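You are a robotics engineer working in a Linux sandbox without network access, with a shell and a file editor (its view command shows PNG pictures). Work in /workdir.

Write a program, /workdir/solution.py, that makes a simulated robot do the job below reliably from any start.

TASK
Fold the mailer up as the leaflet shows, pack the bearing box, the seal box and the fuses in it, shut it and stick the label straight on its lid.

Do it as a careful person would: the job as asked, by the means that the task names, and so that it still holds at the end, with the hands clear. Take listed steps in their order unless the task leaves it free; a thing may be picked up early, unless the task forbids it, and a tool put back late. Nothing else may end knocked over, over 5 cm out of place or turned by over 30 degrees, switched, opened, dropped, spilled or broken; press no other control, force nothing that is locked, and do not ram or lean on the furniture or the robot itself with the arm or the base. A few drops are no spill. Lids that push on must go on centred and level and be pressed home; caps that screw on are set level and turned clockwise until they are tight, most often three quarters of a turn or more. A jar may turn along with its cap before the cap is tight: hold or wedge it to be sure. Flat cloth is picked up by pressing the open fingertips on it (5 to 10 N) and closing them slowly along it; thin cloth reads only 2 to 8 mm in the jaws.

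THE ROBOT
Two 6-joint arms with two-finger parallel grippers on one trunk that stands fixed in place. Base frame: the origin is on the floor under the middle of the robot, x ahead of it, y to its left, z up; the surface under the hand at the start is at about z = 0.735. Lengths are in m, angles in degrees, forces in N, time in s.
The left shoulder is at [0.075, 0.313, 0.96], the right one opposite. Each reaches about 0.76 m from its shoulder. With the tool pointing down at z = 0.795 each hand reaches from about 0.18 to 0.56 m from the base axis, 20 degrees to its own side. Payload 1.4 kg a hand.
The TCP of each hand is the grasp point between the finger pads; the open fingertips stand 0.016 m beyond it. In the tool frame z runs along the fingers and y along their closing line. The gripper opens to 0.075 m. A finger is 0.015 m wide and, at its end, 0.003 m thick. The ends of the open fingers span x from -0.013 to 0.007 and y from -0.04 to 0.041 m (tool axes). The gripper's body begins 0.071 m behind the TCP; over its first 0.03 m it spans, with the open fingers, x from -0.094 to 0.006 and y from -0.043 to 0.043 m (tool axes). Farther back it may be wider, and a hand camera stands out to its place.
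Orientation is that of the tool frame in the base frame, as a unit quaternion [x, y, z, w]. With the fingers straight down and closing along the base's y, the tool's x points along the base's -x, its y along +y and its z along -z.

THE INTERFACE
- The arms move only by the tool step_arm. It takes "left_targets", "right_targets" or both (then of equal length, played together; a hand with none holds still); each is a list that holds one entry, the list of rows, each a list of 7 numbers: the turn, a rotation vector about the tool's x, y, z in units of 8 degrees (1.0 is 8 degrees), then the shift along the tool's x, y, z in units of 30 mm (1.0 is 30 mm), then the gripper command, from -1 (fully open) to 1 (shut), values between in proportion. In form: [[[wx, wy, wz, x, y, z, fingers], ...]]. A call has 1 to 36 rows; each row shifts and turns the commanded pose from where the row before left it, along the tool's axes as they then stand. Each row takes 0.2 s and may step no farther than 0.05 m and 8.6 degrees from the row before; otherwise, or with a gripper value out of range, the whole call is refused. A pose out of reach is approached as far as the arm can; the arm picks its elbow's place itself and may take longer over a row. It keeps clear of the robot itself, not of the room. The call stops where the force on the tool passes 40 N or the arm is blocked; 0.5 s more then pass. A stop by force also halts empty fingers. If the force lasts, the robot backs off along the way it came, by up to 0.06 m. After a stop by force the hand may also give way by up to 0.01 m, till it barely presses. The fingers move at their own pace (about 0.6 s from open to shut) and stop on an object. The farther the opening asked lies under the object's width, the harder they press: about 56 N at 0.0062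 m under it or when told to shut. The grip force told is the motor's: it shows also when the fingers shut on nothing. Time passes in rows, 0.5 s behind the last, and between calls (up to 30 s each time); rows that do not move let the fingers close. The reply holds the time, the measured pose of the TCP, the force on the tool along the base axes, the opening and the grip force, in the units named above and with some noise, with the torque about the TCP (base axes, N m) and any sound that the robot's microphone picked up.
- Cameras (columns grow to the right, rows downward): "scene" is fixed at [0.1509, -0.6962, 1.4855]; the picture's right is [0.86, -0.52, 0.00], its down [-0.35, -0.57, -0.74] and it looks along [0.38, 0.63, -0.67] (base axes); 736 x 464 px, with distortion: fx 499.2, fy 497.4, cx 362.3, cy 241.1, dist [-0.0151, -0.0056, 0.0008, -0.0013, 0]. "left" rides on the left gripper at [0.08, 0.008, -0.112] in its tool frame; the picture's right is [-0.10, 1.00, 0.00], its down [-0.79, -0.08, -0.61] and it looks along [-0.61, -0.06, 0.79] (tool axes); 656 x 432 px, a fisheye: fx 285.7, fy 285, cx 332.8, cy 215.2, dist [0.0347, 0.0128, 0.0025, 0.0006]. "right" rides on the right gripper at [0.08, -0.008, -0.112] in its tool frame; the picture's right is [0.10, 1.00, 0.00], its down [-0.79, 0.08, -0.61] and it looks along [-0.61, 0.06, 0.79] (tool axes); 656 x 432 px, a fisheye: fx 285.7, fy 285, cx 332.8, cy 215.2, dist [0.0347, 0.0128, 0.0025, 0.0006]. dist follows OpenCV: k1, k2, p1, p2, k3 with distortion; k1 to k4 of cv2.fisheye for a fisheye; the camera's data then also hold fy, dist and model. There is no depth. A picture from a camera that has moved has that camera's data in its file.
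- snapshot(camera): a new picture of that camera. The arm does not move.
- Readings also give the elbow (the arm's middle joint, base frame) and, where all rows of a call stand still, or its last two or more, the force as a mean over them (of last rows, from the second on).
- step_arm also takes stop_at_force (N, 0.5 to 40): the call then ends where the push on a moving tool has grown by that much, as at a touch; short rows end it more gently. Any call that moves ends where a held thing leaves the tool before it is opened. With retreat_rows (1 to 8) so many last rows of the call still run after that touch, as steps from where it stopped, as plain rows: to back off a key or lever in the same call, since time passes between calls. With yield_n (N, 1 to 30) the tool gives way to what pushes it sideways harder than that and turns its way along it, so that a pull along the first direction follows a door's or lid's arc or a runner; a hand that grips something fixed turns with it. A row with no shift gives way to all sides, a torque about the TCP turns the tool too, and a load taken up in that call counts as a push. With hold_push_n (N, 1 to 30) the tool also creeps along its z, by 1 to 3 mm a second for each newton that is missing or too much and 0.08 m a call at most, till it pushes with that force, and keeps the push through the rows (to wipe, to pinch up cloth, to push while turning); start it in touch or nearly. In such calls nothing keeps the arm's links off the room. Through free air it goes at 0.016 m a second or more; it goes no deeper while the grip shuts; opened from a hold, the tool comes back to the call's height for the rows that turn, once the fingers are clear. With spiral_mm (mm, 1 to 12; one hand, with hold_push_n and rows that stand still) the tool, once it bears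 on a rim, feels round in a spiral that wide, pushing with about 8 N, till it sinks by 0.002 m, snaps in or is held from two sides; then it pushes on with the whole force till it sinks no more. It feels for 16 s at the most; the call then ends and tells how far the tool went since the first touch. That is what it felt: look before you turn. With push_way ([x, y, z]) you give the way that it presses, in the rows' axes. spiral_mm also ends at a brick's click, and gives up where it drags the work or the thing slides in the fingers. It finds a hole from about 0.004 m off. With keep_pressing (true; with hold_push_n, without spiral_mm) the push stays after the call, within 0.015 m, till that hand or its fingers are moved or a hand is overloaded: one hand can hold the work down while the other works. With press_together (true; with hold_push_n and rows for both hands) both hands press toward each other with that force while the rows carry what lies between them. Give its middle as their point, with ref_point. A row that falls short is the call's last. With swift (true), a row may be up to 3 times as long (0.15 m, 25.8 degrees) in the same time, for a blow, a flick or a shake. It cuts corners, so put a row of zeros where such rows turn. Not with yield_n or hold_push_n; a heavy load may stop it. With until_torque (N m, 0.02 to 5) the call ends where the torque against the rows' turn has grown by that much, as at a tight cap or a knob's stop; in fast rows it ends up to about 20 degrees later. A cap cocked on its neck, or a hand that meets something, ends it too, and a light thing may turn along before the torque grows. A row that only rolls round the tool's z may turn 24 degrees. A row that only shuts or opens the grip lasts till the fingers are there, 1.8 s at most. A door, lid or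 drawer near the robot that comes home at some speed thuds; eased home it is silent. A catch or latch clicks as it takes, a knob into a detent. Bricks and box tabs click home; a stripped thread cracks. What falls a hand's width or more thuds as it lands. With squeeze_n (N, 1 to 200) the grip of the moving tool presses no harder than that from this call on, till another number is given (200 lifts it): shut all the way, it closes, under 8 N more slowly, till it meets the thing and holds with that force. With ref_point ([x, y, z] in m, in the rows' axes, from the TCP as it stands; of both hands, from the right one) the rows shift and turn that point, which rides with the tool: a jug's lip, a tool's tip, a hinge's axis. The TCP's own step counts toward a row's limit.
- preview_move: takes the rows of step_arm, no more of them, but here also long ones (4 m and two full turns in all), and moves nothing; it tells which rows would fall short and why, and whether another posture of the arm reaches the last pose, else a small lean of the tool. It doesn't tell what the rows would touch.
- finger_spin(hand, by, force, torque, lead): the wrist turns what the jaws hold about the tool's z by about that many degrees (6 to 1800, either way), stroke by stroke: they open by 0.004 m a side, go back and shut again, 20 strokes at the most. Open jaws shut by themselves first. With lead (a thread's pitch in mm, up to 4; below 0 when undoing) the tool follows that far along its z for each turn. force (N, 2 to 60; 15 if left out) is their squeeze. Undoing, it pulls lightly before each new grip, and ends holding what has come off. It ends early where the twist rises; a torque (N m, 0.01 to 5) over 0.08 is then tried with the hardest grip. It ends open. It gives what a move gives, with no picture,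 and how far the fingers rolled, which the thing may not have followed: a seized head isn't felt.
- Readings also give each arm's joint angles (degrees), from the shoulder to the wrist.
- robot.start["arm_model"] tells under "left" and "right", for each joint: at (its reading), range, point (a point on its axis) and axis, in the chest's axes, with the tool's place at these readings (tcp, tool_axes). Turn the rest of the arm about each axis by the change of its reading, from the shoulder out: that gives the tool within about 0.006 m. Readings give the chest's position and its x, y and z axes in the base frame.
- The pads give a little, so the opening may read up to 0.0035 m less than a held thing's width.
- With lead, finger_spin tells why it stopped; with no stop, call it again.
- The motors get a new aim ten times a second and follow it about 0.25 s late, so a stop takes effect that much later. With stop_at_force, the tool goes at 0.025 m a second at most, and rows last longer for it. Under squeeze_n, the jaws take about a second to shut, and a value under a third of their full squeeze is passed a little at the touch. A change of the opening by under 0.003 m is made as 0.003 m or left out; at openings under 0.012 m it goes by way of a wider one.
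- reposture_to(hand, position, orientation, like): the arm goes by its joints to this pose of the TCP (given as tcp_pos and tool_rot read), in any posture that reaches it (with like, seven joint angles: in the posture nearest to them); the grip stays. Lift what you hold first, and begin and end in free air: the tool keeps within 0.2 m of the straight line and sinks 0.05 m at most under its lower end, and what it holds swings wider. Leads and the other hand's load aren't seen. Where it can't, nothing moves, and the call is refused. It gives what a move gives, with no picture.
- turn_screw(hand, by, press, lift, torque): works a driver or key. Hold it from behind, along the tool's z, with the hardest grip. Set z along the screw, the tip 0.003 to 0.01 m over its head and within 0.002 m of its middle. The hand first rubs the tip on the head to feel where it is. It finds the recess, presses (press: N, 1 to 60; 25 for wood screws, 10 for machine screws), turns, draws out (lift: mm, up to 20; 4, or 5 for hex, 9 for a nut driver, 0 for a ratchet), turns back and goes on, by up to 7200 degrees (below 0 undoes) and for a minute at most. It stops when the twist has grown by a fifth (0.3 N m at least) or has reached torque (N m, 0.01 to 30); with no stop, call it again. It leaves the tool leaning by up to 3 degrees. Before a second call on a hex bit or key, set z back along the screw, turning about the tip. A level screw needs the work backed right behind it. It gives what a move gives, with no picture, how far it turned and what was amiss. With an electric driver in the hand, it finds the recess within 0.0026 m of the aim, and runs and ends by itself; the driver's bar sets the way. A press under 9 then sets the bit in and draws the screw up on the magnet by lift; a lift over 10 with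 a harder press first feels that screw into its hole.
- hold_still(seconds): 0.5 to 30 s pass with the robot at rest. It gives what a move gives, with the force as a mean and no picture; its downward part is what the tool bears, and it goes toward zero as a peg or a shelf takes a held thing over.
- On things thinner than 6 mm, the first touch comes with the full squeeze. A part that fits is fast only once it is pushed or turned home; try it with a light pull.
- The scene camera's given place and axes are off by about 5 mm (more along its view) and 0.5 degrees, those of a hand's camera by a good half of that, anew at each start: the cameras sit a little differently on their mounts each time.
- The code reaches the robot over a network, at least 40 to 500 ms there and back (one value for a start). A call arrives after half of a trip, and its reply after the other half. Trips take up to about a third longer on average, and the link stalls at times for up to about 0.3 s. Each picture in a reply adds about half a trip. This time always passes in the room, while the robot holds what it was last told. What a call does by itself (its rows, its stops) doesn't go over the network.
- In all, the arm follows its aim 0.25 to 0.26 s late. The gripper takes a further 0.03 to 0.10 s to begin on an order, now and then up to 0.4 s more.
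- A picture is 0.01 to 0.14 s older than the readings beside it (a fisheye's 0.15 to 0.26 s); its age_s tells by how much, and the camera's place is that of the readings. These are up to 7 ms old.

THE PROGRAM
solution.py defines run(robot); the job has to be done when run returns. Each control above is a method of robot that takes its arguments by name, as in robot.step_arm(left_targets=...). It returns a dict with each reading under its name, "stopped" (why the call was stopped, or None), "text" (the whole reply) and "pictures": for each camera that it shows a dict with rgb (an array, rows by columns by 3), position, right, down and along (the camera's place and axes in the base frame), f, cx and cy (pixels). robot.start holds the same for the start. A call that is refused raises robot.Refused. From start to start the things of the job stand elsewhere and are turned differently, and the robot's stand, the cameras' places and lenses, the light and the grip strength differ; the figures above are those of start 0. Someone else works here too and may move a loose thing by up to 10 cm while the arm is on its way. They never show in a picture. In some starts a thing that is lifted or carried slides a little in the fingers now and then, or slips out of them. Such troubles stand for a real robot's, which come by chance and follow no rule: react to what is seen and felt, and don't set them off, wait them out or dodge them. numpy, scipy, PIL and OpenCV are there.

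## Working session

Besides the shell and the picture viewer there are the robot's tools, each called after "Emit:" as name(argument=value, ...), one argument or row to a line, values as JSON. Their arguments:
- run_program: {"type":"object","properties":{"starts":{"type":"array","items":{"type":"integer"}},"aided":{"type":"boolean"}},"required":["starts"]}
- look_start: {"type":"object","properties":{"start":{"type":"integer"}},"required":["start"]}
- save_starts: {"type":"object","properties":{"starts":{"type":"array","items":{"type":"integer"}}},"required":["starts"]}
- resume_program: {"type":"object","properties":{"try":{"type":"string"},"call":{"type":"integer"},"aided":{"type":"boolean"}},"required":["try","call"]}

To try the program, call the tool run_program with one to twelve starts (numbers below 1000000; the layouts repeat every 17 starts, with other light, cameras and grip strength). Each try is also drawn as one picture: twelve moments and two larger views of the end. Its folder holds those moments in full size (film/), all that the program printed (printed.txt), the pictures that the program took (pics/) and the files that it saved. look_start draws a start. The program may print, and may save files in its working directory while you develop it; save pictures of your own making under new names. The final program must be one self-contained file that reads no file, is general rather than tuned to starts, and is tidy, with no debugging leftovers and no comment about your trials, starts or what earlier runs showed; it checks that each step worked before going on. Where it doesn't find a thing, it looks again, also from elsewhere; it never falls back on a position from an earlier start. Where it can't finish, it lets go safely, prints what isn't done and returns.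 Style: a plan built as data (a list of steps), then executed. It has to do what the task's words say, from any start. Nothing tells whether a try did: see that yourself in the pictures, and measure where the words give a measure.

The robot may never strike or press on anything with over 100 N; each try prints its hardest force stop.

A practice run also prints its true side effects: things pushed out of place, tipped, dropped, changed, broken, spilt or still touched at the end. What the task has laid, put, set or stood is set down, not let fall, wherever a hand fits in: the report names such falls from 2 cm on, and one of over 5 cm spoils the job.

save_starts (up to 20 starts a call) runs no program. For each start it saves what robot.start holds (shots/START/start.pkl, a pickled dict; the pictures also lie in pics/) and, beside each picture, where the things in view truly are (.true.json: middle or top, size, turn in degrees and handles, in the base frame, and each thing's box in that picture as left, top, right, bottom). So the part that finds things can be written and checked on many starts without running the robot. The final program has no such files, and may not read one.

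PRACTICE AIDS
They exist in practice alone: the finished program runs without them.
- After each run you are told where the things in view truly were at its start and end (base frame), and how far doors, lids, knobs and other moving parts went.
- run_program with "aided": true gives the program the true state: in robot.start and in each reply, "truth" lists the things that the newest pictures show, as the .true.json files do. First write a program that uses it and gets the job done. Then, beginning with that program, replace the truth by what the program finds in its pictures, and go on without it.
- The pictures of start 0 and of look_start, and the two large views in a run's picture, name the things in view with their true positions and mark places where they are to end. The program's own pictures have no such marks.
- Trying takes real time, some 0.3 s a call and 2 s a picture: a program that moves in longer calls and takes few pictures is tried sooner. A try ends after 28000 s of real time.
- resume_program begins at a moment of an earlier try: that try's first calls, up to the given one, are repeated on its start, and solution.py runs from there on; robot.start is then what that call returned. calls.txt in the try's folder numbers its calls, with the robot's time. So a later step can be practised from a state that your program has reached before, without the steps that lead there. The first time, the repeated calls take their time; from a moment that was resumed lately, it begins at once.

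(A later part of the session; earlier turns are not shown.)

```bash
cd /workdir && cat src/g_*.py src/h_*.py
```

```text
# ---------------------------------------------------------------- pictures

def given_camera(data):
    R = Rotation.from_matrix(np.array([data["right"], data["down"], data["along"]]).T).as_matrix()
    return pose(R, 1000 * np.array(data["position"]))


class Picture:
    """A picture whose colours are told against the green of the table. What the balls hide is left out."""

    def __init__(self, data, camera, balls):
        self.camera, self.fisheye, self.lens = camera, data["model"] == "fisheye", np.array(data["dist"])
        self.focal, self.middle = np.array([data["f"], data["fy"]]), np.array([data["cx"], data["cy"]])
        self.colours = colours = cv2.GaussianBlur(data["rgb"].astype(np.float32), (0, 0), 0.8)
        red, green, blue = np.log(colours + 12).transpose(2, 0, 1)
        shades = np.array([np.log(colours.mean(2) + 12), 0.6 * (red - green) - 0.8 * (blue - green),
                           -0.8 * (red - green) - 0.6 * (blue - green)])
        light, warmth, green = shades
        table = (light > 4.1) & (np.abs(warmth - 0.02) < 0.15) & (np.abs(green - 0.13) < 0.075)
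        usual = np.median(shades[:, table], axis=1) if table.any() else np.float32([5, 0, 0.09])
        self.light, self.warmth, self.green = shades - usual[:, None, None]
        hidden = cv2.dilate(np.uint8(colours.max(2) < 9), np.ones((7, 7)))
        for x, y, z, radius in np.column_stack([carry(inverse(camera), balls[:, :3]), balls[:, 3]]):
            if z > radius:
                frame = axes([x, y, z], [1, 0, 0])
                rim = [x, y, z] + (radius + 2) * np.column_stack([cosd(RIM), sind(RIM)]) @ frame[:, :2].T
                cv2.fillPoly(hidden, [self.project(rim, np.eye(4)).clip(-4000, 4000).astype(np.int32)], 1)
        self.clear = np.float32(1 - hidden)

    def project(self, points, camera=None):
        x, y, z = np.moveaxis(carry(inverse(self.camera if camera is None else camera), points), -1, 0)
        k = self.lens
        if self.fisheye:
            r = np.hypot(x, y) + 1e-9
            angle = np.arctan2(r, z)
            scale = angle * np.polyval([*k[3::-1], 1], angle ** 2) / r
            x, y = x * scale, y * scale
        else:
            x, y = (x / z.clip(1)).clip(-1.3, 1.3), (y / z.clip(1)).clip(-1.3, 1.3)
            r2 = x * x + y * y
            scale = np.polyval([k[4], k[1], k[0], 1], r2) + 2 * k[2] * y + 2 * k[3] * x
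            x, y = x * scale + k[3] * r2, y * scale + k[2] * r2
        return np.stack([x, y], -1) * self.focal + self.middle

    def sample(self, image, points):
        return read_pixels(image, self.project(points))


RIM = np.arange(0, 360, 30)


def read_pixels(image, pixels):
    grid = np.float32(pixels).reshape(-1, pixels.shape[-2], 2)
    return cv2.remap(image, grid, None, cv2.INTER_LINEAR).reshape(pixels.shape[:-1])


def level_grid(frame, reach, cell, height=0):
    steps = np.arange(-reach, reach + 1) * cell
    return carry(frame, np.stack(np.meshgrid(steps, steps, height, indexing="ij"), -1)[:, :, 0])


def patches(picture, core):
    """The largest patches round a core of pixels, out to where their colour is half gone, with any print filled in."""
    def mean_colour(mask):
        total = cv2.blur(np.dstack([picture.colours, np.ones_like(mask)]) * mask[..., None], (13, 13))
        return total[..., :3] / (total[..., 3:] + 1e-6)

    near = cv2.dilate(np.float32(core), np.ones((7, 7)))
    inside, outside = mean_colour(np.float32(core)), mean_colour(1 - near)
    mask = core | (near * ((picture.colours - (inside + outside) / 2) * (inside - outside)).sum(2) > 0)
    mask = cv2.morphologyEx(np.uint8(mask), cv2.MORPH_CLOSE, np.ones((9, 9)))
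    paint = np.zeros(mask.shape, np.float32)
    for rim in sorted(cv2.findContours(mask, cv2.RETR_EXTERNAL, cv2.CHAIN_APPROX_SIMPLE)[0], key=cv2.contourArea)[-8:]:
        cv2.fillPoly(paint, [cv2.convexHull(rim)], 1)
    return cv2.GaussianBlur(paint, (0, 0), 0.8)


def brown(picture):
    return picture.warmth / 0.3 - 2 * (np.abs(picture.green + 0.04) - 0.15).clip(0)


def white(picture):
    paint = np.minimum(-picture.green / 0.07, 1.2 - brown(picture)).clip(0, 1) * (2 * np.exp(picture.light) - 1).clip(0, 1.8)
    return cv2.morphologyEx(paint, cv2.MORPH_CLOSE, np.ones((5, 5)))


def slate(picture):
    return np.minimum(2 - 2 * np.exp(picture.light), 0.5 - picture.warmth / 0.1).clip(0, 1)


Kind = namedtuple("Kind", "size paint")
KINDS = {"bearing box": Kind((55, 55, 19), lambda picture: patches(picture, picture.warmth < -0.28)),
         "seal box": Kind((44, 44, 28), lambda picture: patches(picture, picture.green > 0.28)),
         "fuses": Kind((62, 30, 22), lambda picture: patches(picture, picture.green < -0.33)),
         "board": Kind((150, 260, 9), brown),
         "feeder": Kind((112, 112, 75), slate),
         "label": Kind((80, 60, 0.2), white),
         "leaflet": Kind((3, 425, 310), white)}
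ITEMS = ("bearing box", "seal box", "fuses")


@dataclass(eq=False)
class Piece(Thing):
    """A thing in the shape of a box that stands on its frame."""
    name: str
    size: tuple = None
    bloom = 0.6

    def __post_init__(self):
        self.size = self.size or KINDS[self.name].size

    def solids(self):
        return {self.name: block(self.frame, *self.size)}

    def paint(self, picture):
        return KINDS[self.name].paint(picture)


class Leaflet(Piece):
    """It leans away from the robot, and only its foot stands out against the table."""

    def solids(self):
        return {self.name: block(self.frame @ pose(rot_y(25)), *self.size)}

    def is_straight(self, points):
        return points[:, 2] < 70


# ---------------------------------------------------------------- fitting shapes to pictures

Edges = namedtuple("Edges", "points normals owners outline grazed")
EDGE_STEP = 6.0
CAMERA_DOUBT = np.r_[np.radians([0.2] * 3), [1.0] * 3]
LOOSE_CAMERA = np.r_[np.radians([5] * 3), [25.0] * 3]


class Fit(namedtuple("Fit", "thing count expected cameras certainty")):
    """A thing as found, with the count of points of its outline that showed and of those that should have."""

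    @property
    def share(self):
        return self.count / max(self.expected, 1)


@lru_cache
def prism_edges(corners, height):
    """Points on the edges of a prism, each with the normals of the two faces that meet there."""
    corners = np.column_stack([corners, np.zeros(len(corners))])
    ends, up = np.roll(corners, -1, 0), np.array([0, 0, 1.0])
    sides, rows = unit(np.cross(ends - corners, up)), []
    for a, b, side, before in zip(corners, ends, sides, np.roll(sides, 1, 0)):
        for begin, end, face in ((a, b, -up), (a + height * up, b + height * up, up), (a, a + height * up, before)):
            count = int(np.linalg.norm(end - begin) / EDGE_STEP + 0.3)
            rows += [(begin + (end - begin) * (i + 0.5) / count, side, face) for i in range(count)]
    return np.array(rows).transpose(1, 0, 2)


def visible_edges(thing, eye, only=None, others=None):
    """The edges that show from the eye: the outline of the thing, and those between its differently lit parts."""
    solids, rows = thing.solids(), []
    for owner, (name, (T, corners, height)) in enumerate(solids.items()):
        if only is None or name in only:
            points, one, two = prism_edges(tuple(corners), height)
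            rays = points - carry(inverse(T), eye)
            a, b = (rays * one).sum(1, keepdims=True), (rays * two).sum(1, keepdims=True)
            shown = (a * b < 0)[:, 0] & thing.is_straight(points)
            normals = unit(np.abs(b) * one + np.abs(a) * two) @ T[:3, :3].T
            grazed = 60 * np.abs(unit(rays)[:, 2]) + height < 9
            rows.append(np.column_stack([carry(T, points), normals, np.full(len(points), owner), grazed])[shown])
    rows = np.vstack(rows)
    points, normals, owners = np.maximum(rows[:, :3], [-np.inf, -np.inf, TABLE + CARD / 2]), rows[:, 3:6], np.int_(rows[:, 6])
    solids = {**solids, **(others or {})}
    behind, depth = Obstacles(solids).hits(eye, unit(points + 2.6 * normals - eye))
    faces = np.array([solid.pose[:3, 2] for solid in solids.values()])
    outline = np.isinf(depth) | (behind >= len(solids) - len(others or {}))
    shown = (depth > np.linalg.norm(points - eye, axis=1) - 4) & (outline | (np.abs(faces @ faces.T)[owners, behind] < 0.85))
    return Edges(points[shown], normals[shown], owners[shown], outline[shown], rows[shown, 7] > 0)


def edge_offsets(picture, paint, camera, edges, reach):
    """How far outward of each edge the picture shows it (nan if not at all), pixels to a mm, and whether it is in view."""
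    pixels = picture.project(edges.points, camera)
    outward = picture.project(edges.points + edges.normals, camera) - pixels
    scale = np.linalg.norm(outward, axis=1) + 1e-9
    radius = np.clip(reach * scale, 2.5, 45)[:, None]
    steps = np.arange(-int(radius.max()) - 5, int(radius.max()) + 5.1, 0.5)
    lines = pixels[:, None] + steps[:, None] * (outward / scale[:, None])[:, None]
    along = (outward / scale[:, None])[:, None, ::-1] * [1, -1]
    colour, light = (sum(read_pixels(image, lines + k * along) for k in (-1.5, 0, 1.5)) / 3 for image in (paint, picture.light))
    clear = read_pixels(picture.clear, lines) > 0.99
    profile = np.where(edges.outline[:, None], colour, 3 * light)
    slope, drop = -gaussian_filter1d(profile, 1.5, axis=1, order=1), profile[:, :-16] - profile[:, 16:]
    inner = (np.abs(slope[:, 8:-8]) > 0.045) & (colour[:, :-16] > 0.5) & (colour[:, 16:] > 0.5)
    slope = np.where(edges.outline[:, None], slope, np.abs(slope))
    before, here, after = slope[:, 7:-9], slope[:, 8:-8], slope[:, 9:-7]
    likely = (np.where(edges.outline[:, None], (drop > 0.45) & (colour[:, :-16] > 0.55), inner) & (here > before) & (here >= after)
              & clear[:, :-16] & clear[:, 16:] & (np.abs(steps[8:-8]) <= radius))
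    best = np.arange(len(pixels)), np.argmax(likely * here * (1 - 0.4 * np.abs(steps[8:-8]) / radius), axis=1)
    bend = np.where(likely[best], (before - 2 * here + after)[best], np.nan)
    middle = len(steps) // 2
    return ((steps[8:-8][best[1]] + 0.25 * (before - after)[best] / bend) / scale, scale,
            clear[:, middle - 10:middle + 11].all(1))


def fit_thing(pictures, guess, reach=20, camera_doubt=CAMERA_DOUBT, others=None):
    """Moves a thing, its loose parts and a little the cameras, till its edges lie on those in the pictures."""
    paints = [guess.paint(picture) for picture in pictures]
    doubts = np.concatenate([guess.doubts] + [np.append(camera_doubt, guess.bloom)] * len(pictures))
    own, change = len(guess.doubts), np.zeros(len(doubts))

    def state():
        return guess.changed(change[:own]), [p.camera @ nudge(by[:6]) for p, by in zip(pictures, change[own:].reshape(-1, 7))]

    for reach in [*np.geomspace(reach, 2.5, 3 + int(reach / 7)), 2.5]:
        (thing, cameras), rows = state(), []
        for i, (picture, paint, camera) in enumerate(zip(pictures, paints, cameras)):
            edges = visible_edges(thing, camera[:3, 3], others=others)
            if len(edges.points):
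                offsets, scale, in_view = edge_offsets(picture, paint, camera, edges, reach)
                normals, J = edges.normals @ camera[:3, :3], np.zeros((len(offsets), len(doubts)))
                J[:, :own] = thing.edge_motion(edges)
                J[:, own + 7 * i:own + 7 * i + 7] = np.column_stack(
                    [cross(normals, carry(inverse(camera), edges.points)), -normals, edges.outline / scale])
                noise = np.hypot(0.5 / scale, np.where(edges.outline, 0.4, 1.5))
                rows.append(np.column_stack([offsets, noise, edges.outline & in_view & ~edges.grazed, J]))
        rows = np.vstack([np.zeros((0, 3 + len(doubts))), *rows])
        expected, rows = rows[:, 2].sum(), rows[np.isfinite(rows[:, 0])]
        (offsets, noise, counted), J, step = rows[:, :3].T, rows[:, 3:], np.zeros(len(doubts))
        for width in reach * np.array([1, 0.5, 0.25, 0.25]):
            weights = 1 / (noise ** 2 + (width / 3) ** 2) / (1 + ((offsets - J @ step) / np.maximum(width, 1.5 * noise)) ** 2) ** 2
            certainty = J.T @ (J * weights[:, None])
            step = np.linalg.solve(certainty + np.diag(doubts ** -2), J.T @ (weights * offsets) - change / doubts ** 2)
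        change += step
    count = (counted * (np.abs(offsets - J @ step) < 3 * noise)).sum()
    thing, cameras = state()
    return Fit(thing, count, expected, cameras, certainty)


def search_thing(pictures, guess, reach, turn, margin=8):
    """The guess, shifted and turned on the table to where its outline suits the pictures best."""
    cell, to_guess = margin / 2, inverse(guess.frame)

    def outline(picture, angle):
        edges = visible_edges(guess.placed(guess.frame @ pose(rot_z(angle))), picture.camera[:3, 3])
        points = np.vstack([(edges.points + side * edges.normals)[edges.outline] for side in (-margin, margin)])
        return carry(to_guess, points), np.repeat([1, -1], edges.outline.sum())

    radius = int(max(np.hypot(*outline(picture, 0)[0][:, :2].T).max(initial=0) for picture in pictures) / cell) + 1
    turns, reach = np.linspace(-turn, turn, 1 + 2 * int(np.ceil(turn * radius / 150))), int(reach / cell)
    scores = np.zeros((len(turns), 2 * reach + 1, 2 * reach + 1))
    for picture in pictures:
        paint, layers = (guess.paint(picture).clip(0, 1) - 0.5) * picture.clear, {}
        eye = carry(to_guess, picture.camera[:3, 3])
        for score, angle in zip(scores, turns):
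            points, signs = outline(picture, angle)
            levels = 30 * np.round(points[:, 2] / 30)
            points += (points - eye) * np.clip((levels - points[:, 2]) / (points[:, 2] - eye[2]), -0.15, 0.15)[:, None]
            cells = np.round(points[:, :2] / cell).clip(-radius, radius).astype(int) + radius
            for level in np.unique(levels):
                if level not in layers:
                    layers[level] = picture.sample(paint, level_grid(guess.frame, reach + radius, cell, level))
                pattern = np.zeros((2 * radius + 1, 2 * radius + 1), np.float32)
                np.add.at(pattern, tuple(cells[levels == level].T), signs[levels == level])
                score += cv2.matchTemplate(layers[level], pattern, cv2.TM_CCORR)
    k, i, j = np.unravel_index(scores.argmax(), scores.shape)
    return guess.placed(guess.frame @ pose(rot_z(turns[k]), [(i - reach) * cell, (j - reach) * cell, 0]))


# ---------------------------------------------------------------- looking

Shot = namedtuple("Shot", "name data angles mount")
Sighting = namedtuple("Sighting", "shot place weights")
SCENE_SPREAD = np.r_[np.radians([0.5] * 3), 5, 5, 10]
CAMERA_PLACE = np.array([80, 0, -128])
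ARM_UNREST = np.r_[np.radians([0.06] * 3), [0.4] * 3]


def shoot(bench, name, reply=None):
    data, hands = (reply or bench.robot.snapshot(camera=name))["pictures"][name], bench.hands
    if name not in HANDS:
        return Shot(name, data, None, given_camera(data))
    return Shot(name, data, hands.link_angles(name), inverse(hands.read_pose(name)) @ given_camera(data))


def true_camera(bench, shot):
    if shot.name not in HANDS:
        return shot.mount @ nudge(bench.scene_errors)
    arm = bench.hands.arms[shot.name]
    return arm.true_pose(shot.angles) @ shot.mount @ nudge(arm.errors[6:12])


def develop(bench, shot):
    hands = bench.hands
    balls = [arm_balls(hands.arms[hand], hands.link_angles(hand), hands.opening(hand)) for hand in HANDS]
    return Picture(shot.data, true_camera(bench, shot), np.vstack(balls))


def sight_blank(bench, shot, picture, reach, turn):
    """Where the camera stood as seen from the flat blank, or None if the picture does not show the blank well."""
    picture.camera = true_camera(bench, shot)
    blank = search_thing([picture], replace(bench.mailer, doubts=bench.mailer.doubts * 1e-4), reach, turn, margin=14)
    fit = fit_thing([picture], blank, 40, LOOSE_CAMERA, {"platform": ROBOT_SOLIDS["platform"]})
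    if fit.share < 0.62 or fit.count < 90:
        return None
    spread = 2 * np.linalg.inv(fit.certainty[-7:, -7:])[:6, :6] + np.diag(ARM_UNREST ** 2)
    return Sighting(shot, inverse(blank.frame) @ fit.cameras[0], np.linalg.cholesky(np.linalg.inv(spread)).T)


def on_table(T):
    return pose(rot_z(heading(T)), [T[0, 3], T[1, 3], TABLE])


def varied_views(bench, hand, target, count):
    """Poses in which a hand sees the target, with postures as unlike as can be, in an order that is short to drive."""
    arm, obstacles, other, views = bench.hands.arms[hand], Obstacles(bench.solids()), bench.balls(OTHER[hand]), []
    for _ in range(1500):
        R = tool(hand, *bench.chance.uniform([-70, -10, -25], [150, 50, 45]))
        sight = bench.chance.uniform(220, 400) * unit(bench.chance.normal([-0.3, 0, 0.95], [0.08, 0.25, 0]))
        T = pose(R, target - R @ (sight + CAMERA_PLACE))
        if len(views) < 50 and obstacles.gaps(hand_balls(T, 0)).min() > 30:
            q, miss = bench.posture(hand, T, margin=8)
            if miss < 1 and obstacles.arm_gaps(arm, q, 0).min() > 30 and ball_gap(arm_balls(arm, q, 0), other) > 60:
                views.append((T, q))
    postures = np.array([bench.hands.angles[hand]] + [q for _, q in views])
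    chosen, tour = set(spread_out(postures, count + 1)), [0]
    while len(tour) < len(chosen):
        tour.append(min(chosen - set(tour), key=lambda i: np.linalg.norm(postures[i] - postures[tour[-1]])))
    return [views[i - 1][0] for i in tour[1:]]


def tour_views(bench, hand, target, count):
    """Brings a hand to rest at one view after the other, leaving out any that it cannot get to."""
    for view in varied_views(bench, hand, target, count):
        with suppress(Trouble):
            bench.go(hand, Aim(view, 0))
            bench.hands.wait(0.5)
            yield view


def adjust_errors(bench, touches=()):
    """Finds the errors of the arms and cameras and the blank's place; gives how badly each sighting agrees."""
    mean, spread = np.r_[ERROR_MEAN, ERROR_MEAN, np.zeros(9)], np.r_[ERROR_SPREAD, ERROR_SPREAD, SCENE_SPREAD, 20, 100, 100]
    guess, (left, right) = bench.mailer, bench.hands.arms.values()

    def misses(shares):
        left.errors, right.errors, bench.scene_errors, moved = np.split(mean + shares * spread, [18, 36, 42])
        bench.mailer = guess.changed(moved)
        return np.array([s.weights @ six_of(inverse(bench.mailer.frame @ s.place) @ true_camera(bench, s.shot))
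                         for s in bench.sightings])

    def all_misses(shares):
        return np.r_[misses(shares).ravel(), [2 * (arm.true_pose(q)[2, 3] - height) for arm, q, height in touches], shares]

    return np.linalg.norm(misses(least_squares(all_misses, np.zeros(len(mean)), ftol=1e-3).x), axis=1)


def picture_blank(bench):
    """Takes pictures of the flat blank with the arms in many postures."""
    views, unfound = [], bench.mailer

    def look(name):
        shot = shoot(bench, name)
        views.append((shot, develop(bench, shot)))
        if bench.mailer is unfound and (sighting := sight_blank(bench, *views[-1], 400, 180)):
            bench.mailer = Mailer(on_table(true_camera(bench, shot) @ inverse(sighting.place)))

    rests = {hand: Aim(pose(tool(hand, out=15, back=5), carry(TABLE_MIDDLE, [-60, SIDE[hand] * 330, 230])), 0) for hand in HANDS}
    for hand in HANDS:
        bench.go(hand, rests[hand])
    for name in ("scene", *HANDS):
        look(name)
    for hand in HANDS:
        for _ in tour_views(bench, hand, carry(bench.mailer.frame, [50, 0, 0]), 8):
            look(hand)
        bench.go(hand, rests[hand])
    return views


def calibrate(bench):
    """Finds the flat blank and uses it as the target by which the errors of both arms are measured."""
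    for _ in range(3):
        for arm in bench.hands.arms.values():
            arm.errors, bench.scene_errors = ERROR_MEAN, np.zeros(6)
        views = picture_blank(bench)
        for reach, turn in ((110, 20), (30, 5)):
            bench.sightings = list(filter(None, (sight_blank(bench, *view, reach, turn) for view in views)))
            while bench.sightings and (misses := adjust_errors(bench)).max() > 6:
                del bench.sightings[misses.argmax()]
        if all(sum(s.shot.name == hand for s in bench.sightings) >= 7 for hand in HANDS):
            for shot, picture in views:
                picture.camera = true_camera(bench, shot)
            bench.pictures = [picture for _, picture in views]
            return
    raise Trouble("the pictures do not agree on where the blank lies")


def take_pictures(bench, *names):
    bench.pictures = [develop(bench, shoot(bench, name)) for name in names]
    return bench.pictures


def pictures_from_elsewhere(bench, hands, target):
    pictures = []
    for hand in hands:
        for _ in tour_views(bench, hand, target + [0, SIDE[hand] * 100 * (len(hands) - 1), 0], 4 // len(hands)):
            pictures += take_pictures(bench, hand)
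        stand_by(bench, hand)
    return pictures + take_pictures(bench, "scene")


def nearer_hand(bench, thing):
    return "left" if thing.frame[1, 3] > bench.mailer.frame[1, 3] else "right"


def spot_piece(pictures, guess, reach, turn, others=None):
    """Searches again round the first find, because the outline that shows depends on where the piece stands."""
    margin = np.clip(min(guess.size[1], 120) / 10, 6, 12)
    for reach in (reach, 4 * margin):
        guess = search_thing(pictures, guess, reach, turn, margin)
    return fit_thing(pictures, guess, margin, others=others)


def find_piece(bench, guess, reach, turn, least=0.7):
    """Looks for a piece in the newest pictures and, failing that, from other places."""
    pictures = bench.pictures
    for hands in (None, HANDS, ["left"], ["right"]):
        if hands:
            aside = [0, sum(SIDE[hand] for hand in hands) * reach / 2, 0]
            pictures = pictures_from_elsewhere(bench, hands, guess.frame[:3, 3] + aside)
        fit = spot_piece(pictures, guess, reach, turn)
        if fit.share > least and fit.count > 35:
            bench.pieces[guess.name] = fit.thing
            return fit.thing
    raise Trouble(f"the {guess.name} is not to be found")


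def find_label(bench):
    """The label's frame points from its free end to the feeder."""
    feeder = find_piece(bench, Piece(TABLE_MIDDLE, "feeder"), 560, 45, least=0.3)
    label = find_piece(bench, Piece(feeder.frame @ shift(0, 0, feeder.size[2]), "label"), 60, 90)
    if carry(inverse(label.frame), feeder.frame[:3, 3])[0] < 0:
        bench.pieces["label"] = label.placed(label.frame @ pose(rot_z(180)))
    bench.label_lean = label_lean(bench)


def find_table_edge(pictures):
    grid = level_grid(TABLE_MIDDLE, 70, 5)[:70]
    seen = sum(picture.sample(picture.clear * (brown(picture) < 0.6), grid) for picture in pictures).sum(1)
    green = sum(picture.sample(picture.clear * (picture.green > -0.04) * (picture.light > -0.6) * (brown(picture) < 0.3), grid)
                for picture in pictures).sum(1)
    return grid[np.cumsum(green / (seen + 1) - 0.5).argmin(), 0, 0] + 3


def survey(bench):
    """Finds all the other things on the table."""
    pictures = bench.pictures
    items = [find_piece(bench, Piece(TABLE_MIDDLE @ shift(0, 0, 9), name), 560, 90) for name in ITEMS]
    find_piece(bench, Piece(on_table(items[1].frame), "board"), 130, 90, least=0.5)
    find_label(bench)
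    find_piece(bench, Leaflet(TABLE_MIDDLE @ shift(320, 0, 0), "leaflet"), 260, 35, least=0.5)
    bench.table_edge, bench.unseen = find_table_edge(pictures), {}


def best_fold(pictures, mailer, crease):
    """The angle of a crease at which the edges of its panel show best."""
    paints = [mailer.paint(picture) for picture in pictures]

    def support(angle):
        total = -0.02 * abs(angle - mailer.folds[crease])
        for picture, paint in zip(pictures, paints):
            edges = visible_edges(mailer.folded({crease: angle}), picture.camera[:3, 3],
                                  [name for name in PANELS if hangs_on(name, crease)])
            if len(edges.points):
                offsets, _, in_view = edge_offsets(picture, paint, picture.camera, edges, 3.5)
                total += in_view @ (np.isfinite(offsets) - np.where(edges.outline, 0.5, 0.4))
        return total

    return max(np.arange(-40.0 if "front ear" in crease else -20.0, 125, 4), key=support)


def see_mailer(pictures, mailer, creases):
    mailer = fit_thing(pictures, mailer).thing
    for crease in creases:
        mailer = mailer.folded({crease: best_fold(pictures, mailer, crease)}).doubting([crease], 4)
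    return fit_thing(pictures, mailer, 12)


def stand_by(bench, hand):
    """Takes a hand to its side of the mailer, from where it sees the whole of it."""
    x, y = bench.mailer.frame[:2, 3]
    aim = Aim(pose(tool(hand, out=22, back=10), [np.clip(x - 25, 330, 380), y + SIDE[hand] * 265, TABLE + 175]), 0)
    for choice in (aim, aim.moved([20, 60 * SIDE[hand], 30])):
        with suppress(Trouble):
            if max(apart(choice.pose, bench.hands.aims[hand].pose)) > 20:
                bench.go(hand, choice)
            return


def inspect(bench, creases=(), mishaps=(), hands=HANDS):
    """Stands back and finds the mailer. The creases named may be at any angle; the mishaps are other folds that it may have."""
    for hand in sorted(hands, key=lambda hand: -bench.hands.aims[hand].pose[2, 3]):
        stand_by(bench, hand)
    pictures = take_pictures(bench, "scene", *HANDS)
    guesses = [bench.mailer.folded({name: folds[name] for name in folds.keys() - bench.fixed}) for folds in ({}, *mishaps)]
    for attempt in range(3):
        fits = [see_mailer(pictures, guess, creases) for guess in guesses]
        if max(fit.share for fit in fits) < 0.8:
            fits += [see_mailer(pictures, search_thing(pictures, guess, 160, 45), creases) for guess in guesses]
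        fit = max(fits, key=lambda fit: fit.share)
        if fit.share < 0.75:
            loose = [name for name in CREASES if name not in bench.fixed and "wall top" not in name]
            fit = max(fit, see_mailer(pictures, fit.thing, loose), key=lambda fit: fit.share)
        if fit.share > 0.7 - 0.1 * attempt and fit.count > 100:
            bench.mailer = fit.thing
            return
        pictures = pictures_from_elsewhere(bench, hands, bench.mailer.frame[:3, 3])
    raise Trouble("the mailer cannot be made out")


def arrive(bench, hand, aim):
    """Takes a hand close to the mailer and makes sure from there that the mailer is still in its place."""
    bench.go(hand, aim)
    bench.glance(hand)


def see_closely(bench, hand, piece):
    fit = fit_thing(take_pictures(bench, hand), replace(piece, doubts=np.array([4.0, 5, 5])), 9, others=bench.mailer.solids())
    if fit.count < 0.55 * fit.expected or fit.count < 10:
        raise Trouble(f"the {piece.name} has moved")
    return fit.thing


def support_under(bench, frame):
    """The frame, set on whatever lies under it."""
    solids = bench.solids()
    under = Obstacles({name: solids[name] for name in ("table", "board", "base")})
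    return shift(0, 0, 100 - under.hits(frame[:3, 3] + 100 * UP, -UP[None])[1][0]) @ frame


def find_item(bench, name):
    """Finds an item wherever it is and on whichever face it lies."""
    guess = bench.pieces.get(name, Piece(TABLE_MIDDLE @ shift(0, 150, 0), name))
    length, width, height = KINDS[name].size
    pictures, others = take_pictures(bench, "scene", *HANDS), bench.mailer.solids()
    for hands in (None, [nearer_hand(bench, guess)], HANDS):
        if hands:
            pictures = pictures_from_elsewhere(bench, hands, guess.frame[:3, 3])
        for reach in (24, 480):
            frame = support_under(bench, search_thing(pictures, guess, reach, 90, 6).frame)
            fit = max((spot_piece(pictures, Piece(frame, name, size), 18, 90, others)
                       for size in {(length, width, height), (length, height, width), (width, height, length)}), key=lambda fit: fit.share)
            if fit.share > 0.65 and fit.count > 20:
                bench.pieces[name] = fit.thing
                return fit.thing
    raise Trouble(f"the {name} is not to be found")
```

```bash
cd /workdir && sed -n 1,330p src/i_card.py
```

```text
# ---------------------------------------------------------------- handling card

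def side_wall(side, outer=90, top=81, inner=99):
    """The folds of a side wall that is rolled over its ears; it holds up the back wall only once it is locked."""
    folds = {"front ear": 90, "back ear": 90, "outer wall": outer, "wall top": top, "inner wall": inner}
    return {"back wall": max(outer, 48), **{f"{side} {name}": angle for name, angle in folds.items()}}


OPEN_BOX = Mailer(np.eye(4)).folded({"front wall": 90, **side_wall("left"), **side_wall("right")})


class Grip(namedtuple("Grip", "hand panel pose")):
    """Where a hand holds a panel."""

    def on(self, mailer):
        return Aim(mailer.panels[self.panel] @ self.pose, 0)


def grip_on(hand, panel, point, **lean):
    """The grip that has this place, mirrored to the hand's side, and this lean in the open box."""
    return Grip(hand, panel, inverse(OPEN_BOX.panels[panel]) @ pose(tool(hand, **lean), np.multiply(point, [1, SIDE[hand], 1])))


class Hinge:
    """Places round a crease, told by the angle of its panel, the radius and the distance behind the panel."""

    def __init__(self, bench, crease, along):
        point, self.axis = crease_line(crease)
        self.bench, self.crease, self.point = bench, crease, point + along * np.abs(self.axis)
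        self.outward = np.array([*PANELS[crease].outward, 0.0])

    def frame(self, angle):
        """Its x runs outward along the panel and its z the way that the panel folds."""
        R = rot(self.axis * np.radians(angle)) @ axes(UP, self.outward)
        return self.bench.mailer.panels[PANELS[self.crease].parent] @ pose(R, self.point)

    def aim(self, R, angle, radius, behind, opening=0, push=0, inward=0, pad=0):
        frame = self.frame(angle)
        return aim_in(frame, frame[:3, :3].T @ self.bench.mailer.frame[:3, :3] @ R, [radius, 0, -behind],
                      opening, [-inward, 0, push], pad)


def arc(begin, end, step=5.8):
    return np.linspace(begin, end, 2 + int(abs(end - begin) / step))[1:]


def tip_drop(R):
    """How far the lowest corner of a fingertip lies under its middle."""
    return max(-6 * R[2, 0], 9 * R[2, 0])


def hold_down(bench, hand, point, force, **lean):
    R = tool(hand, **lean)
    spot = bench.aim(R, point + tip_drop(R) * UP)
    bench.go(hand, spot.moved(20 * UP))
    bench.lead(hand, spot, spot.moved(-2 * UP), spot.moved(-3 * UP), spot.pushing(-force * UP), pace=4)


def lift_off(bench, hand, by=40):
    aim = bench.hands.aims[hand].pushing(NO_FORCE)
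    bench.lead(hand, aim, aim.moved(by * UP), pace=10)


def braced(bench, hand, way, pace=4, share=0.5):
    """Leads one hand while the other, which holds the mailer down, leans against its push."""
    holder = bench.hands.aims[OTHER[hand]]
    bench.hands.move(pace, **{hand: way, OTHER[hand]: [holder.pushing([*-share * aim.force[:2], holder.force[2]]) for aim in way]})


def close_on_card(bench, hand, *way):
    bench.lead(hand, *way, *[way[-1].opened(0)] * 3, squeeze=200)
    if not 1.2 < bench.hands.opening(hand) < 12:
        raise Trouble(f"the {hand} hand has missed the card")


def take_hold(bench, grip, opening=40, folds=None):
    """Grips a panel; the folds named are those that the jaws will straighten."""
    arrive(bench, grip.hand, grip.on(bench.mailer.folded(folds or {})).opened(opening).drawn_back(40).moved(12 * UP))
    bench.expect(folds or {})
    close_on_card(bench, grip.hand, grip.on(bench.mailer).opened(opening))


def bear_down(bench, hand, force):
    bench.lead(hand, bench.hands.aims[hand].pushing(-force * UP))


def let_go(bench, hand, opening=26):
    aim = bench.hands.aims[hand].pushing(NO_FORCE)
    bench.lead(hand, aim, *[aim.opened(opening)] * 2, aim.opened(opening).drawn_back(35).moved(15 * UP))


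def hold_front_wall(bench, hand, force):
    take_hold(bench, grip_on(hand, "front wall", [-56.5, 51, 39], yaw=90, out=45), 30)
    bear_down(bench, hand, force)


# ---------------------------------------------------------------- placing the mailer

PLACES = [pose(rot_z(turn), [x, y, TABLE])
          for x in range(300, 481, 10) for y in range(-245, 116, 15) for turn in (-45, -30, -20, -10, 0, 10, 20, 30, 45)]
PRESS_SPOTS = [(panel.replace("side", side), (u, sign * v, CARD / 2)) for side, sign in SIDE.items() for panel, u, v in (
    ("base", 0, 60), ("side outer wall", 0, 125), ("side inner wall", 0, 185), ("back wall", 85, 70),
    ("side back ear", 85, 115), ("front wall", -85, 70), ("side front ear", -85, 115), ("lid", 170, 60))]


class Rehearsal(Bench):
    """Stands in for the bench and its hands, and only notes where an action leads the hands round the mailer."""

    def __init__(self, bench, action):
        self.mailer, self.label_lean, self.hands = bench.mailer, bench.label_lean, self
        self.aims, self.noted = {}, {hand: [] for hand in HANDS}
        self.fixed, self.locked, self.attempt, self.clicks = set(), set(), 0, 0
        action(self)

    def move(self, pace=None, squeeze=None, **ways):
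        for hand, way in ways.items():
            self.aims[hand] = way[-1]
            self.noted[hand] += [aim._replace(pose=inverse(self.mailer.frame) @ aim.pose) for aim in way]

    def go(self, hand, aim):
        self.lead(hand, aim)

    def state(self, hand):
        return self.aims[hand]

    def opening(self, hand):
        return 3 * CARD

    def wait(self, seconds):
        pass

    def glance(self, *cameras):
        pass

    def swept_balls(self):
        balls = np.vstack([hand_balls(aim.pose, aim.opening) for aims in self.noted.values() for aim in aims])
        return balls[np.unique(balls // 12, axis=0, return_index=True)[1]]

    def pressed_points(self):
        return [aim.point for aims in self.noted.values() for aim in aims if aim.force[2] < -8]

    def key_aims(self):
        """A few aims of each hand that differ most."""
        marks = [[0, 0, 0], [-44, 0, -250], CAMERA_PLACE]
        return [(hand, aims[i]) for hand, aims in self.noted.items() if aims
                for i in spread_out([np.append(carry(aim.pose, marks), 10 * aim.force) for aim in aims], 10)]


def rim_balls(mailer):
    """Points along the edges of the mailer, in its own frame."""
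    solids = mailer.placed(np.eye(4)).solids().values()
    return np.pad(np.vstack([carry(T, prism_edges(tuple(corners), CARD)[0][::4]) for T, corners, _ in solids]), ((0, 0), (0, 1)))


def better_place(bench, action, wanted):
    """A place for the mailer where the hands have more room and reach for this action, or None if it stands well."""
    rehearsal, obstacles = Rehearsal(bench, action), Obstacles(bench.solids(*PANELS, "table"))
    keys, balls = rehearsal.key_aims(), np.vstack([rim_balls(bench.mailer), rehearsal.swept_balls()])
    on_the_table = np.vstack([[-50, 0, 0], *rehearsal.pressed_points()])

    def remoteness(frame):
        return np.linalg.norm([1.5 * (frame[0, 3] - wanted[0]), frame[1, 3] - wanted[1], 4 * heading(frame)])

    def cost(frame, bound=np.inf):
        gaps = np.append(obstacles.gaps(carry_balls(frame, balls)), np.inf)
        brink, leeway = carry(frame, on_the_table)[:, 0].min() - bench.table_edge, np.inf

        def total():
            room = np.array([*gaps, brink + 10, 1.8 * leeway])
            return remoteness(frame) + (0.8 * (18 - room).clip(0) ** 2 + 8 * (4 - room).clip(0) ** 2).sum()

        for i, (hand, aim) in enumerate(keys):
            if total() >= bound:
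                keys.insert(0, keys.pop(max(i - 1, 0)))
                break
            arm, (q, miss) = bench.hands.arms[hand], bench.posture(hand, frame @ aim.pose)
            pushing = q + bench.hands.levers(hand, q, aim) @ aim.force / JOINT_STIFFNESS
            gaps = np.minimum(gaps, [*obstacles.gaps(arm_balls(arm, q, aim.opening)), body_gap(arm, pushing, aim.opening)])
            leeway = min(leeway, arm.leeway(q) - miss)
        return total()

    best, bound = None, 0.8 * cost(bench.mailer.frame) - 35
    for frame in sorted(PLACES, key=remoteness):
        if remoteness(frame) < bound and (value := cost(frame, bound)) < bound:
            best, bound = frame, value
    return best


def free_way(bench, goal):
    """The frames through which the mailer slides to a place without brushing anything."""
    begin, rim, obstacles = bench.mailer.frame, rim_balls(bench.mailer), Obstacles(bench.solids(*PANELS, "table"))

    def way(turned, x, y):
        via = pose(between(begin, goal, turned)[:3, :3], between(begin, goal, 0.5)[:3, 3] + [x, y, 0])
        return [between(a, b, t) for a, b in ((begin, via), (via, goal)) for t in (0.25, 0.5, 0.75, 1)]

    def gaps(frame):
        return np.append(obstacles.gaps(carry_balls(frame, rim)), frame[0, 3] - bench.table_edge - 30)

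    def rating(detour):
        return sum(np.minimum(gaps(frame) - enough, 0).sum() for frame in way(*detour)) - 0.1 * np.hypot(*detour[1:]) - 4 * abs(detour[0] - 0.5)

    enough = np.minimum(gaps(begin), gaps(goal)).clip(None, 12)
    return way(*max(product((0, 0.5, 1), range(-75, 76, 25), range(-75, 76, 25)), key=rating))


def touch_at(hand, frame, spot, force=NO_FORCE):
    R = tool(hand, out=22, back=5)
    return Aim(pose(R, carry(frame, spot) + tip_drop(R) * UP), 0, force)


def press_spots(bench, frames):
    """The spots of the blank or of the shut lid on which the hands can press best, with the mailer at each of these frames."""
    obstacles, panels = Obstacles(bench.solids(*PANELS, "table")), bench.mailer.placed(np.eye(4)).panels

    def rating(hand, spot, frame):
        aim, handy = touch_at(hand, frame, spot), [375, frame[1, 3] + SIDE[hand] * 135, TABLE]
        return min(bench.ease(hand, aim, obstacles), aim.point[0] - bench.table_edge - 10, 20) - 0.1 * np.linalg.norm(aim.point - handy)

    spots = [(panel, carry(panels[panel], spot) + CARD / 2 * UP) for panel, spot in PRESS_SPOTS]
    flat = [spot for panel, spot in spots if (panel == "lid" if bench.mailer.folds["lid"] > 60 else spot[2] < 8)]
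    left, right = (np.min([[rating(hand, spot, frame) for spot in flat] for frame in frames], axis=0) for hand in HANDS)
    across = np.min([np.subtract.outer(y, y) for y in (carry(frame, flat)[:, 1] for frame in frames)], axis=0)
    pair = np.unravel_index(np.argmax(np.add.outer(left, right) + np.minimum(across, 70)), across.shape)
    return {hand: flat[i] for hand, i in zip(HANDS, pair)}


def feel_table(bench):
    """The pictures do not tell how long the fingers are, so each hand touches the blank."""
    touches = []
    for hand, spot in press_spots(bench, [bench.mailer.frame]).items():
        arm, aim = bench.hands.arms[hand], touch_at(hand, bench.mailer.frame, spot)
        bench.go(hand, aim.moved(25 * UP))
        bench.lead(hand, aim, *[aim.moved(-4 * UP).pushing(-5 * UP)] * 2)
        touches.append((arm, bench.hands.link_angles(hand), aim.point[2]))
        lift_off(bench, hand)
    adjust_errors(bench, touches)


def slide_mailer(bench, goal):
    """Presses on the blank or the shut lid with both hands and slides it to a place, or part of the way round to it."""
    begin, hands = bench.mailer.frame, bench.hands
    goal = pose(between(begin, goal, 45 / max(apart(begin, goal)[1], 45))[:3, :3], goal[:3, 3])
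    spots = press_spots(bench, [begin, *free_way(bench, goal)[3::4]])

    def way(hand, frames):
        at, points = partial(touch_at, hand, spot=spots[hand]), [carry(frame, spots[hand]) for frame in frames]
        drags = [3 * step / (np.linalg.norm(step) + 0.2) - 6 * UP for step in np.diff(points, axis=0)]
        return [at(frames[0]), at(frames[0], force=-6 * UP), *(at(frame, force=drag) for frame, drag in zip(frames, [drags[0], *drags]))]

    for hand, spot in spots.items():
        arrive(bench, hand, touch_at(hand, bench.mailer.frame, spot).moved(25 * UP))
    frames = [bench.mailer.frame, *free_way(bench, goal)]
    hands.move(5, **{hand: way(hand, frames) for hand in HANDS})
    for _ in range(2):
        hands.move(5, **{hand: [aim.pushing([*hands.state(hand).force[:2].clip(-6, 6), -6])] * 2 for hand, aim in hands.aims.items()})
    bench.mailer = bench.mailer.placed(goal)
    hands.move(5, **{hand: [aim.pushing(-6 * UP), aim.pushing(NO_FORCE), aim.pushing(NO_FORCE).moved(30 * UP)]
                     for hand, aim in hands.aims.items()})


def pull_mailer(bench, goal):
    """Takes the mailer by its front wall and slides it to a place."""
    grips = [grip_on(hand, "front wall", [-56.5, 40, 39], yaw=90, out=35) for hand in HANDS]
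    obstacles = Obstacles(bench.solids(*PANELS))
    grip = max(grips, key=lambda grip: min(bench.ease(grip.hand, grip.on(bench.mailer.placed(frame)), obstacles)
                                           for frame in (bench.mailer.frame, goal)))
    take_hold(bench, grip, 30)
    bench.lead(grip.hand, *[grip.on(bench.mailer.placed(frame)) for frame in (*free_way(bench, goal), goal)], pace=8)
    bench.mailer = bench.mailer.placed(goal)
    let_go(bench, grip.hand)


def make_room(bench, action, wanted):
    for _ in range(0 if 20 < bench.mailer.folds["lid"] < 80 else 4):
        goal = better_place(bench, action, wanted)
        if goal is None or np.less(apart(goal, bench.mailer.frame), (8, 4)).all():
            return
        (pull_mailer if bench.mailer.folds["front wall"] > 60 > bench.mailer.folds["lid"] else slide_mailer)(bench, goal)
        inspect(bench)


# ---------------------------------------------------------------- folding

def pinch_up(bench, hand, crease, along, width, lean, press, squeeze):
    """Lifts a panel off the table: one fingertip stands in its crease, the other clamps its edge, and the hand tips over."""
    hinge, upright = Hinge(bench, crease, along), tool(hand, **lean)
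    pad, wide = -np.sign(upright[:, 1] @ hinge.outward), min(width + 15, 72)
    span = width * cosd(bench.mailer.folds[crease])

    def at(angle, gap, opening, force, inward=2, up=0, share=1):
        R, slant = rot(hinge.axis * np.radians(angle - 3.5)) @ upright, min(angle / 3, 18)
        aim = bench.aim(R, hinge.point - inward * hinge.outward + (CARD / 2 + tip_drop(R) + up) * UP, gap,
                        force * (hinge.outward * sind(slant) - UP * cosd(slant)), pad)
        return aim._replace(opening=opening, pad=share * pad * gap / opening)

    def clamped(angle, share):
        return at(angle, span + 2, span - 11, share * press)

    hold_down(bench, OTHER[hand], [32, -SIDE[hand] * 86, CARD], 13, out=38)
    arrive(bench, hand, at(0, wide, wide, 0, 8, 35))
    bench.lead(hand, *[at(0, wide, wide, 0, 8, up) for up in (6, 3, 0, -3)], at(0, wide, wide, 10, 8, share=0.5), pace=6)
    bench.lead(hand, *[at(0, span + 8, span - 5, 10, 8, share=0.5)] * 3, pace=10, squeeze=4)
    bench.lead(hand, at(0, span + 8, span - 5, press, 8, share=0.7), pace=10)
    bench.lead(hand, *[at(0, span + 2, span - 11, press, share=0.7)] * 2, pace=10,
               squeeze=squeeze * (1, 1.25, 1.5, 0.85)[bench.attempt % 4])
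    bench.lead(hand, *[clamped(angle, np.interp(angle, [25, 60], [1, 0.6])) for angle in [*arc(0, 44), 44, 44]], pace=7)
    bench.lead(hand, clamped(33, 0.6), clamped(22, 0.3), *[at(22, span + 8, span + 8, 0, 3)] * 2, at(13, 70, 70, 0, 6, 45), pace=6)
    bench.expect({crease: 18})
    lift_off(bench, OTHER[hand])


def sweep_front_wall(bench):
    """Puts a pad behind the lifted edge and folds the wall far over, since it springs back. It pushes harder where the wall lags."""
    hand, hinge, width, rest = "right", Hinge(bench, "front wall", -45), 58.2, bench.mailer.folds["front wall"]

    def at(angle, push, radius=width):
        R = tool(hand, 90, np.interp(angle, [30, 90], [15, 30]), np.interp(angle, [40, 100], [12, 0]))
        pad, depth = np.sign(R[:, 1] @ hinge.outward), np.interp(angle, [35, 60, 115, 150], [min(rest, 17), 17, 17, 10])
        slope = np.degrees(np.arctan2(pad * R[:, 1] @ hinge.outward, -pad * R[2, 1]))
        aim = hinge.aim(R, angle, radius, CARD / 2, 40, pad=pad).pushing(push * hinge.frame(max(angle, slope - 12))[:3, 2])
        return aim.moved(tip_drop(R) * UP - depth * hinge.frame(max(angle, slope))[:3, 0])

    def lag(angle):
        return (at(angle, 1).point - bench.hands.state(hand).point) @ at(angle, 1).force

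    hold_down(bench, "left", [12, 40, CARD], 20, out=25, back=-5)
    angle, push = (rest + 3, 6) if rest < 45 else (rest - 12, 1)
```

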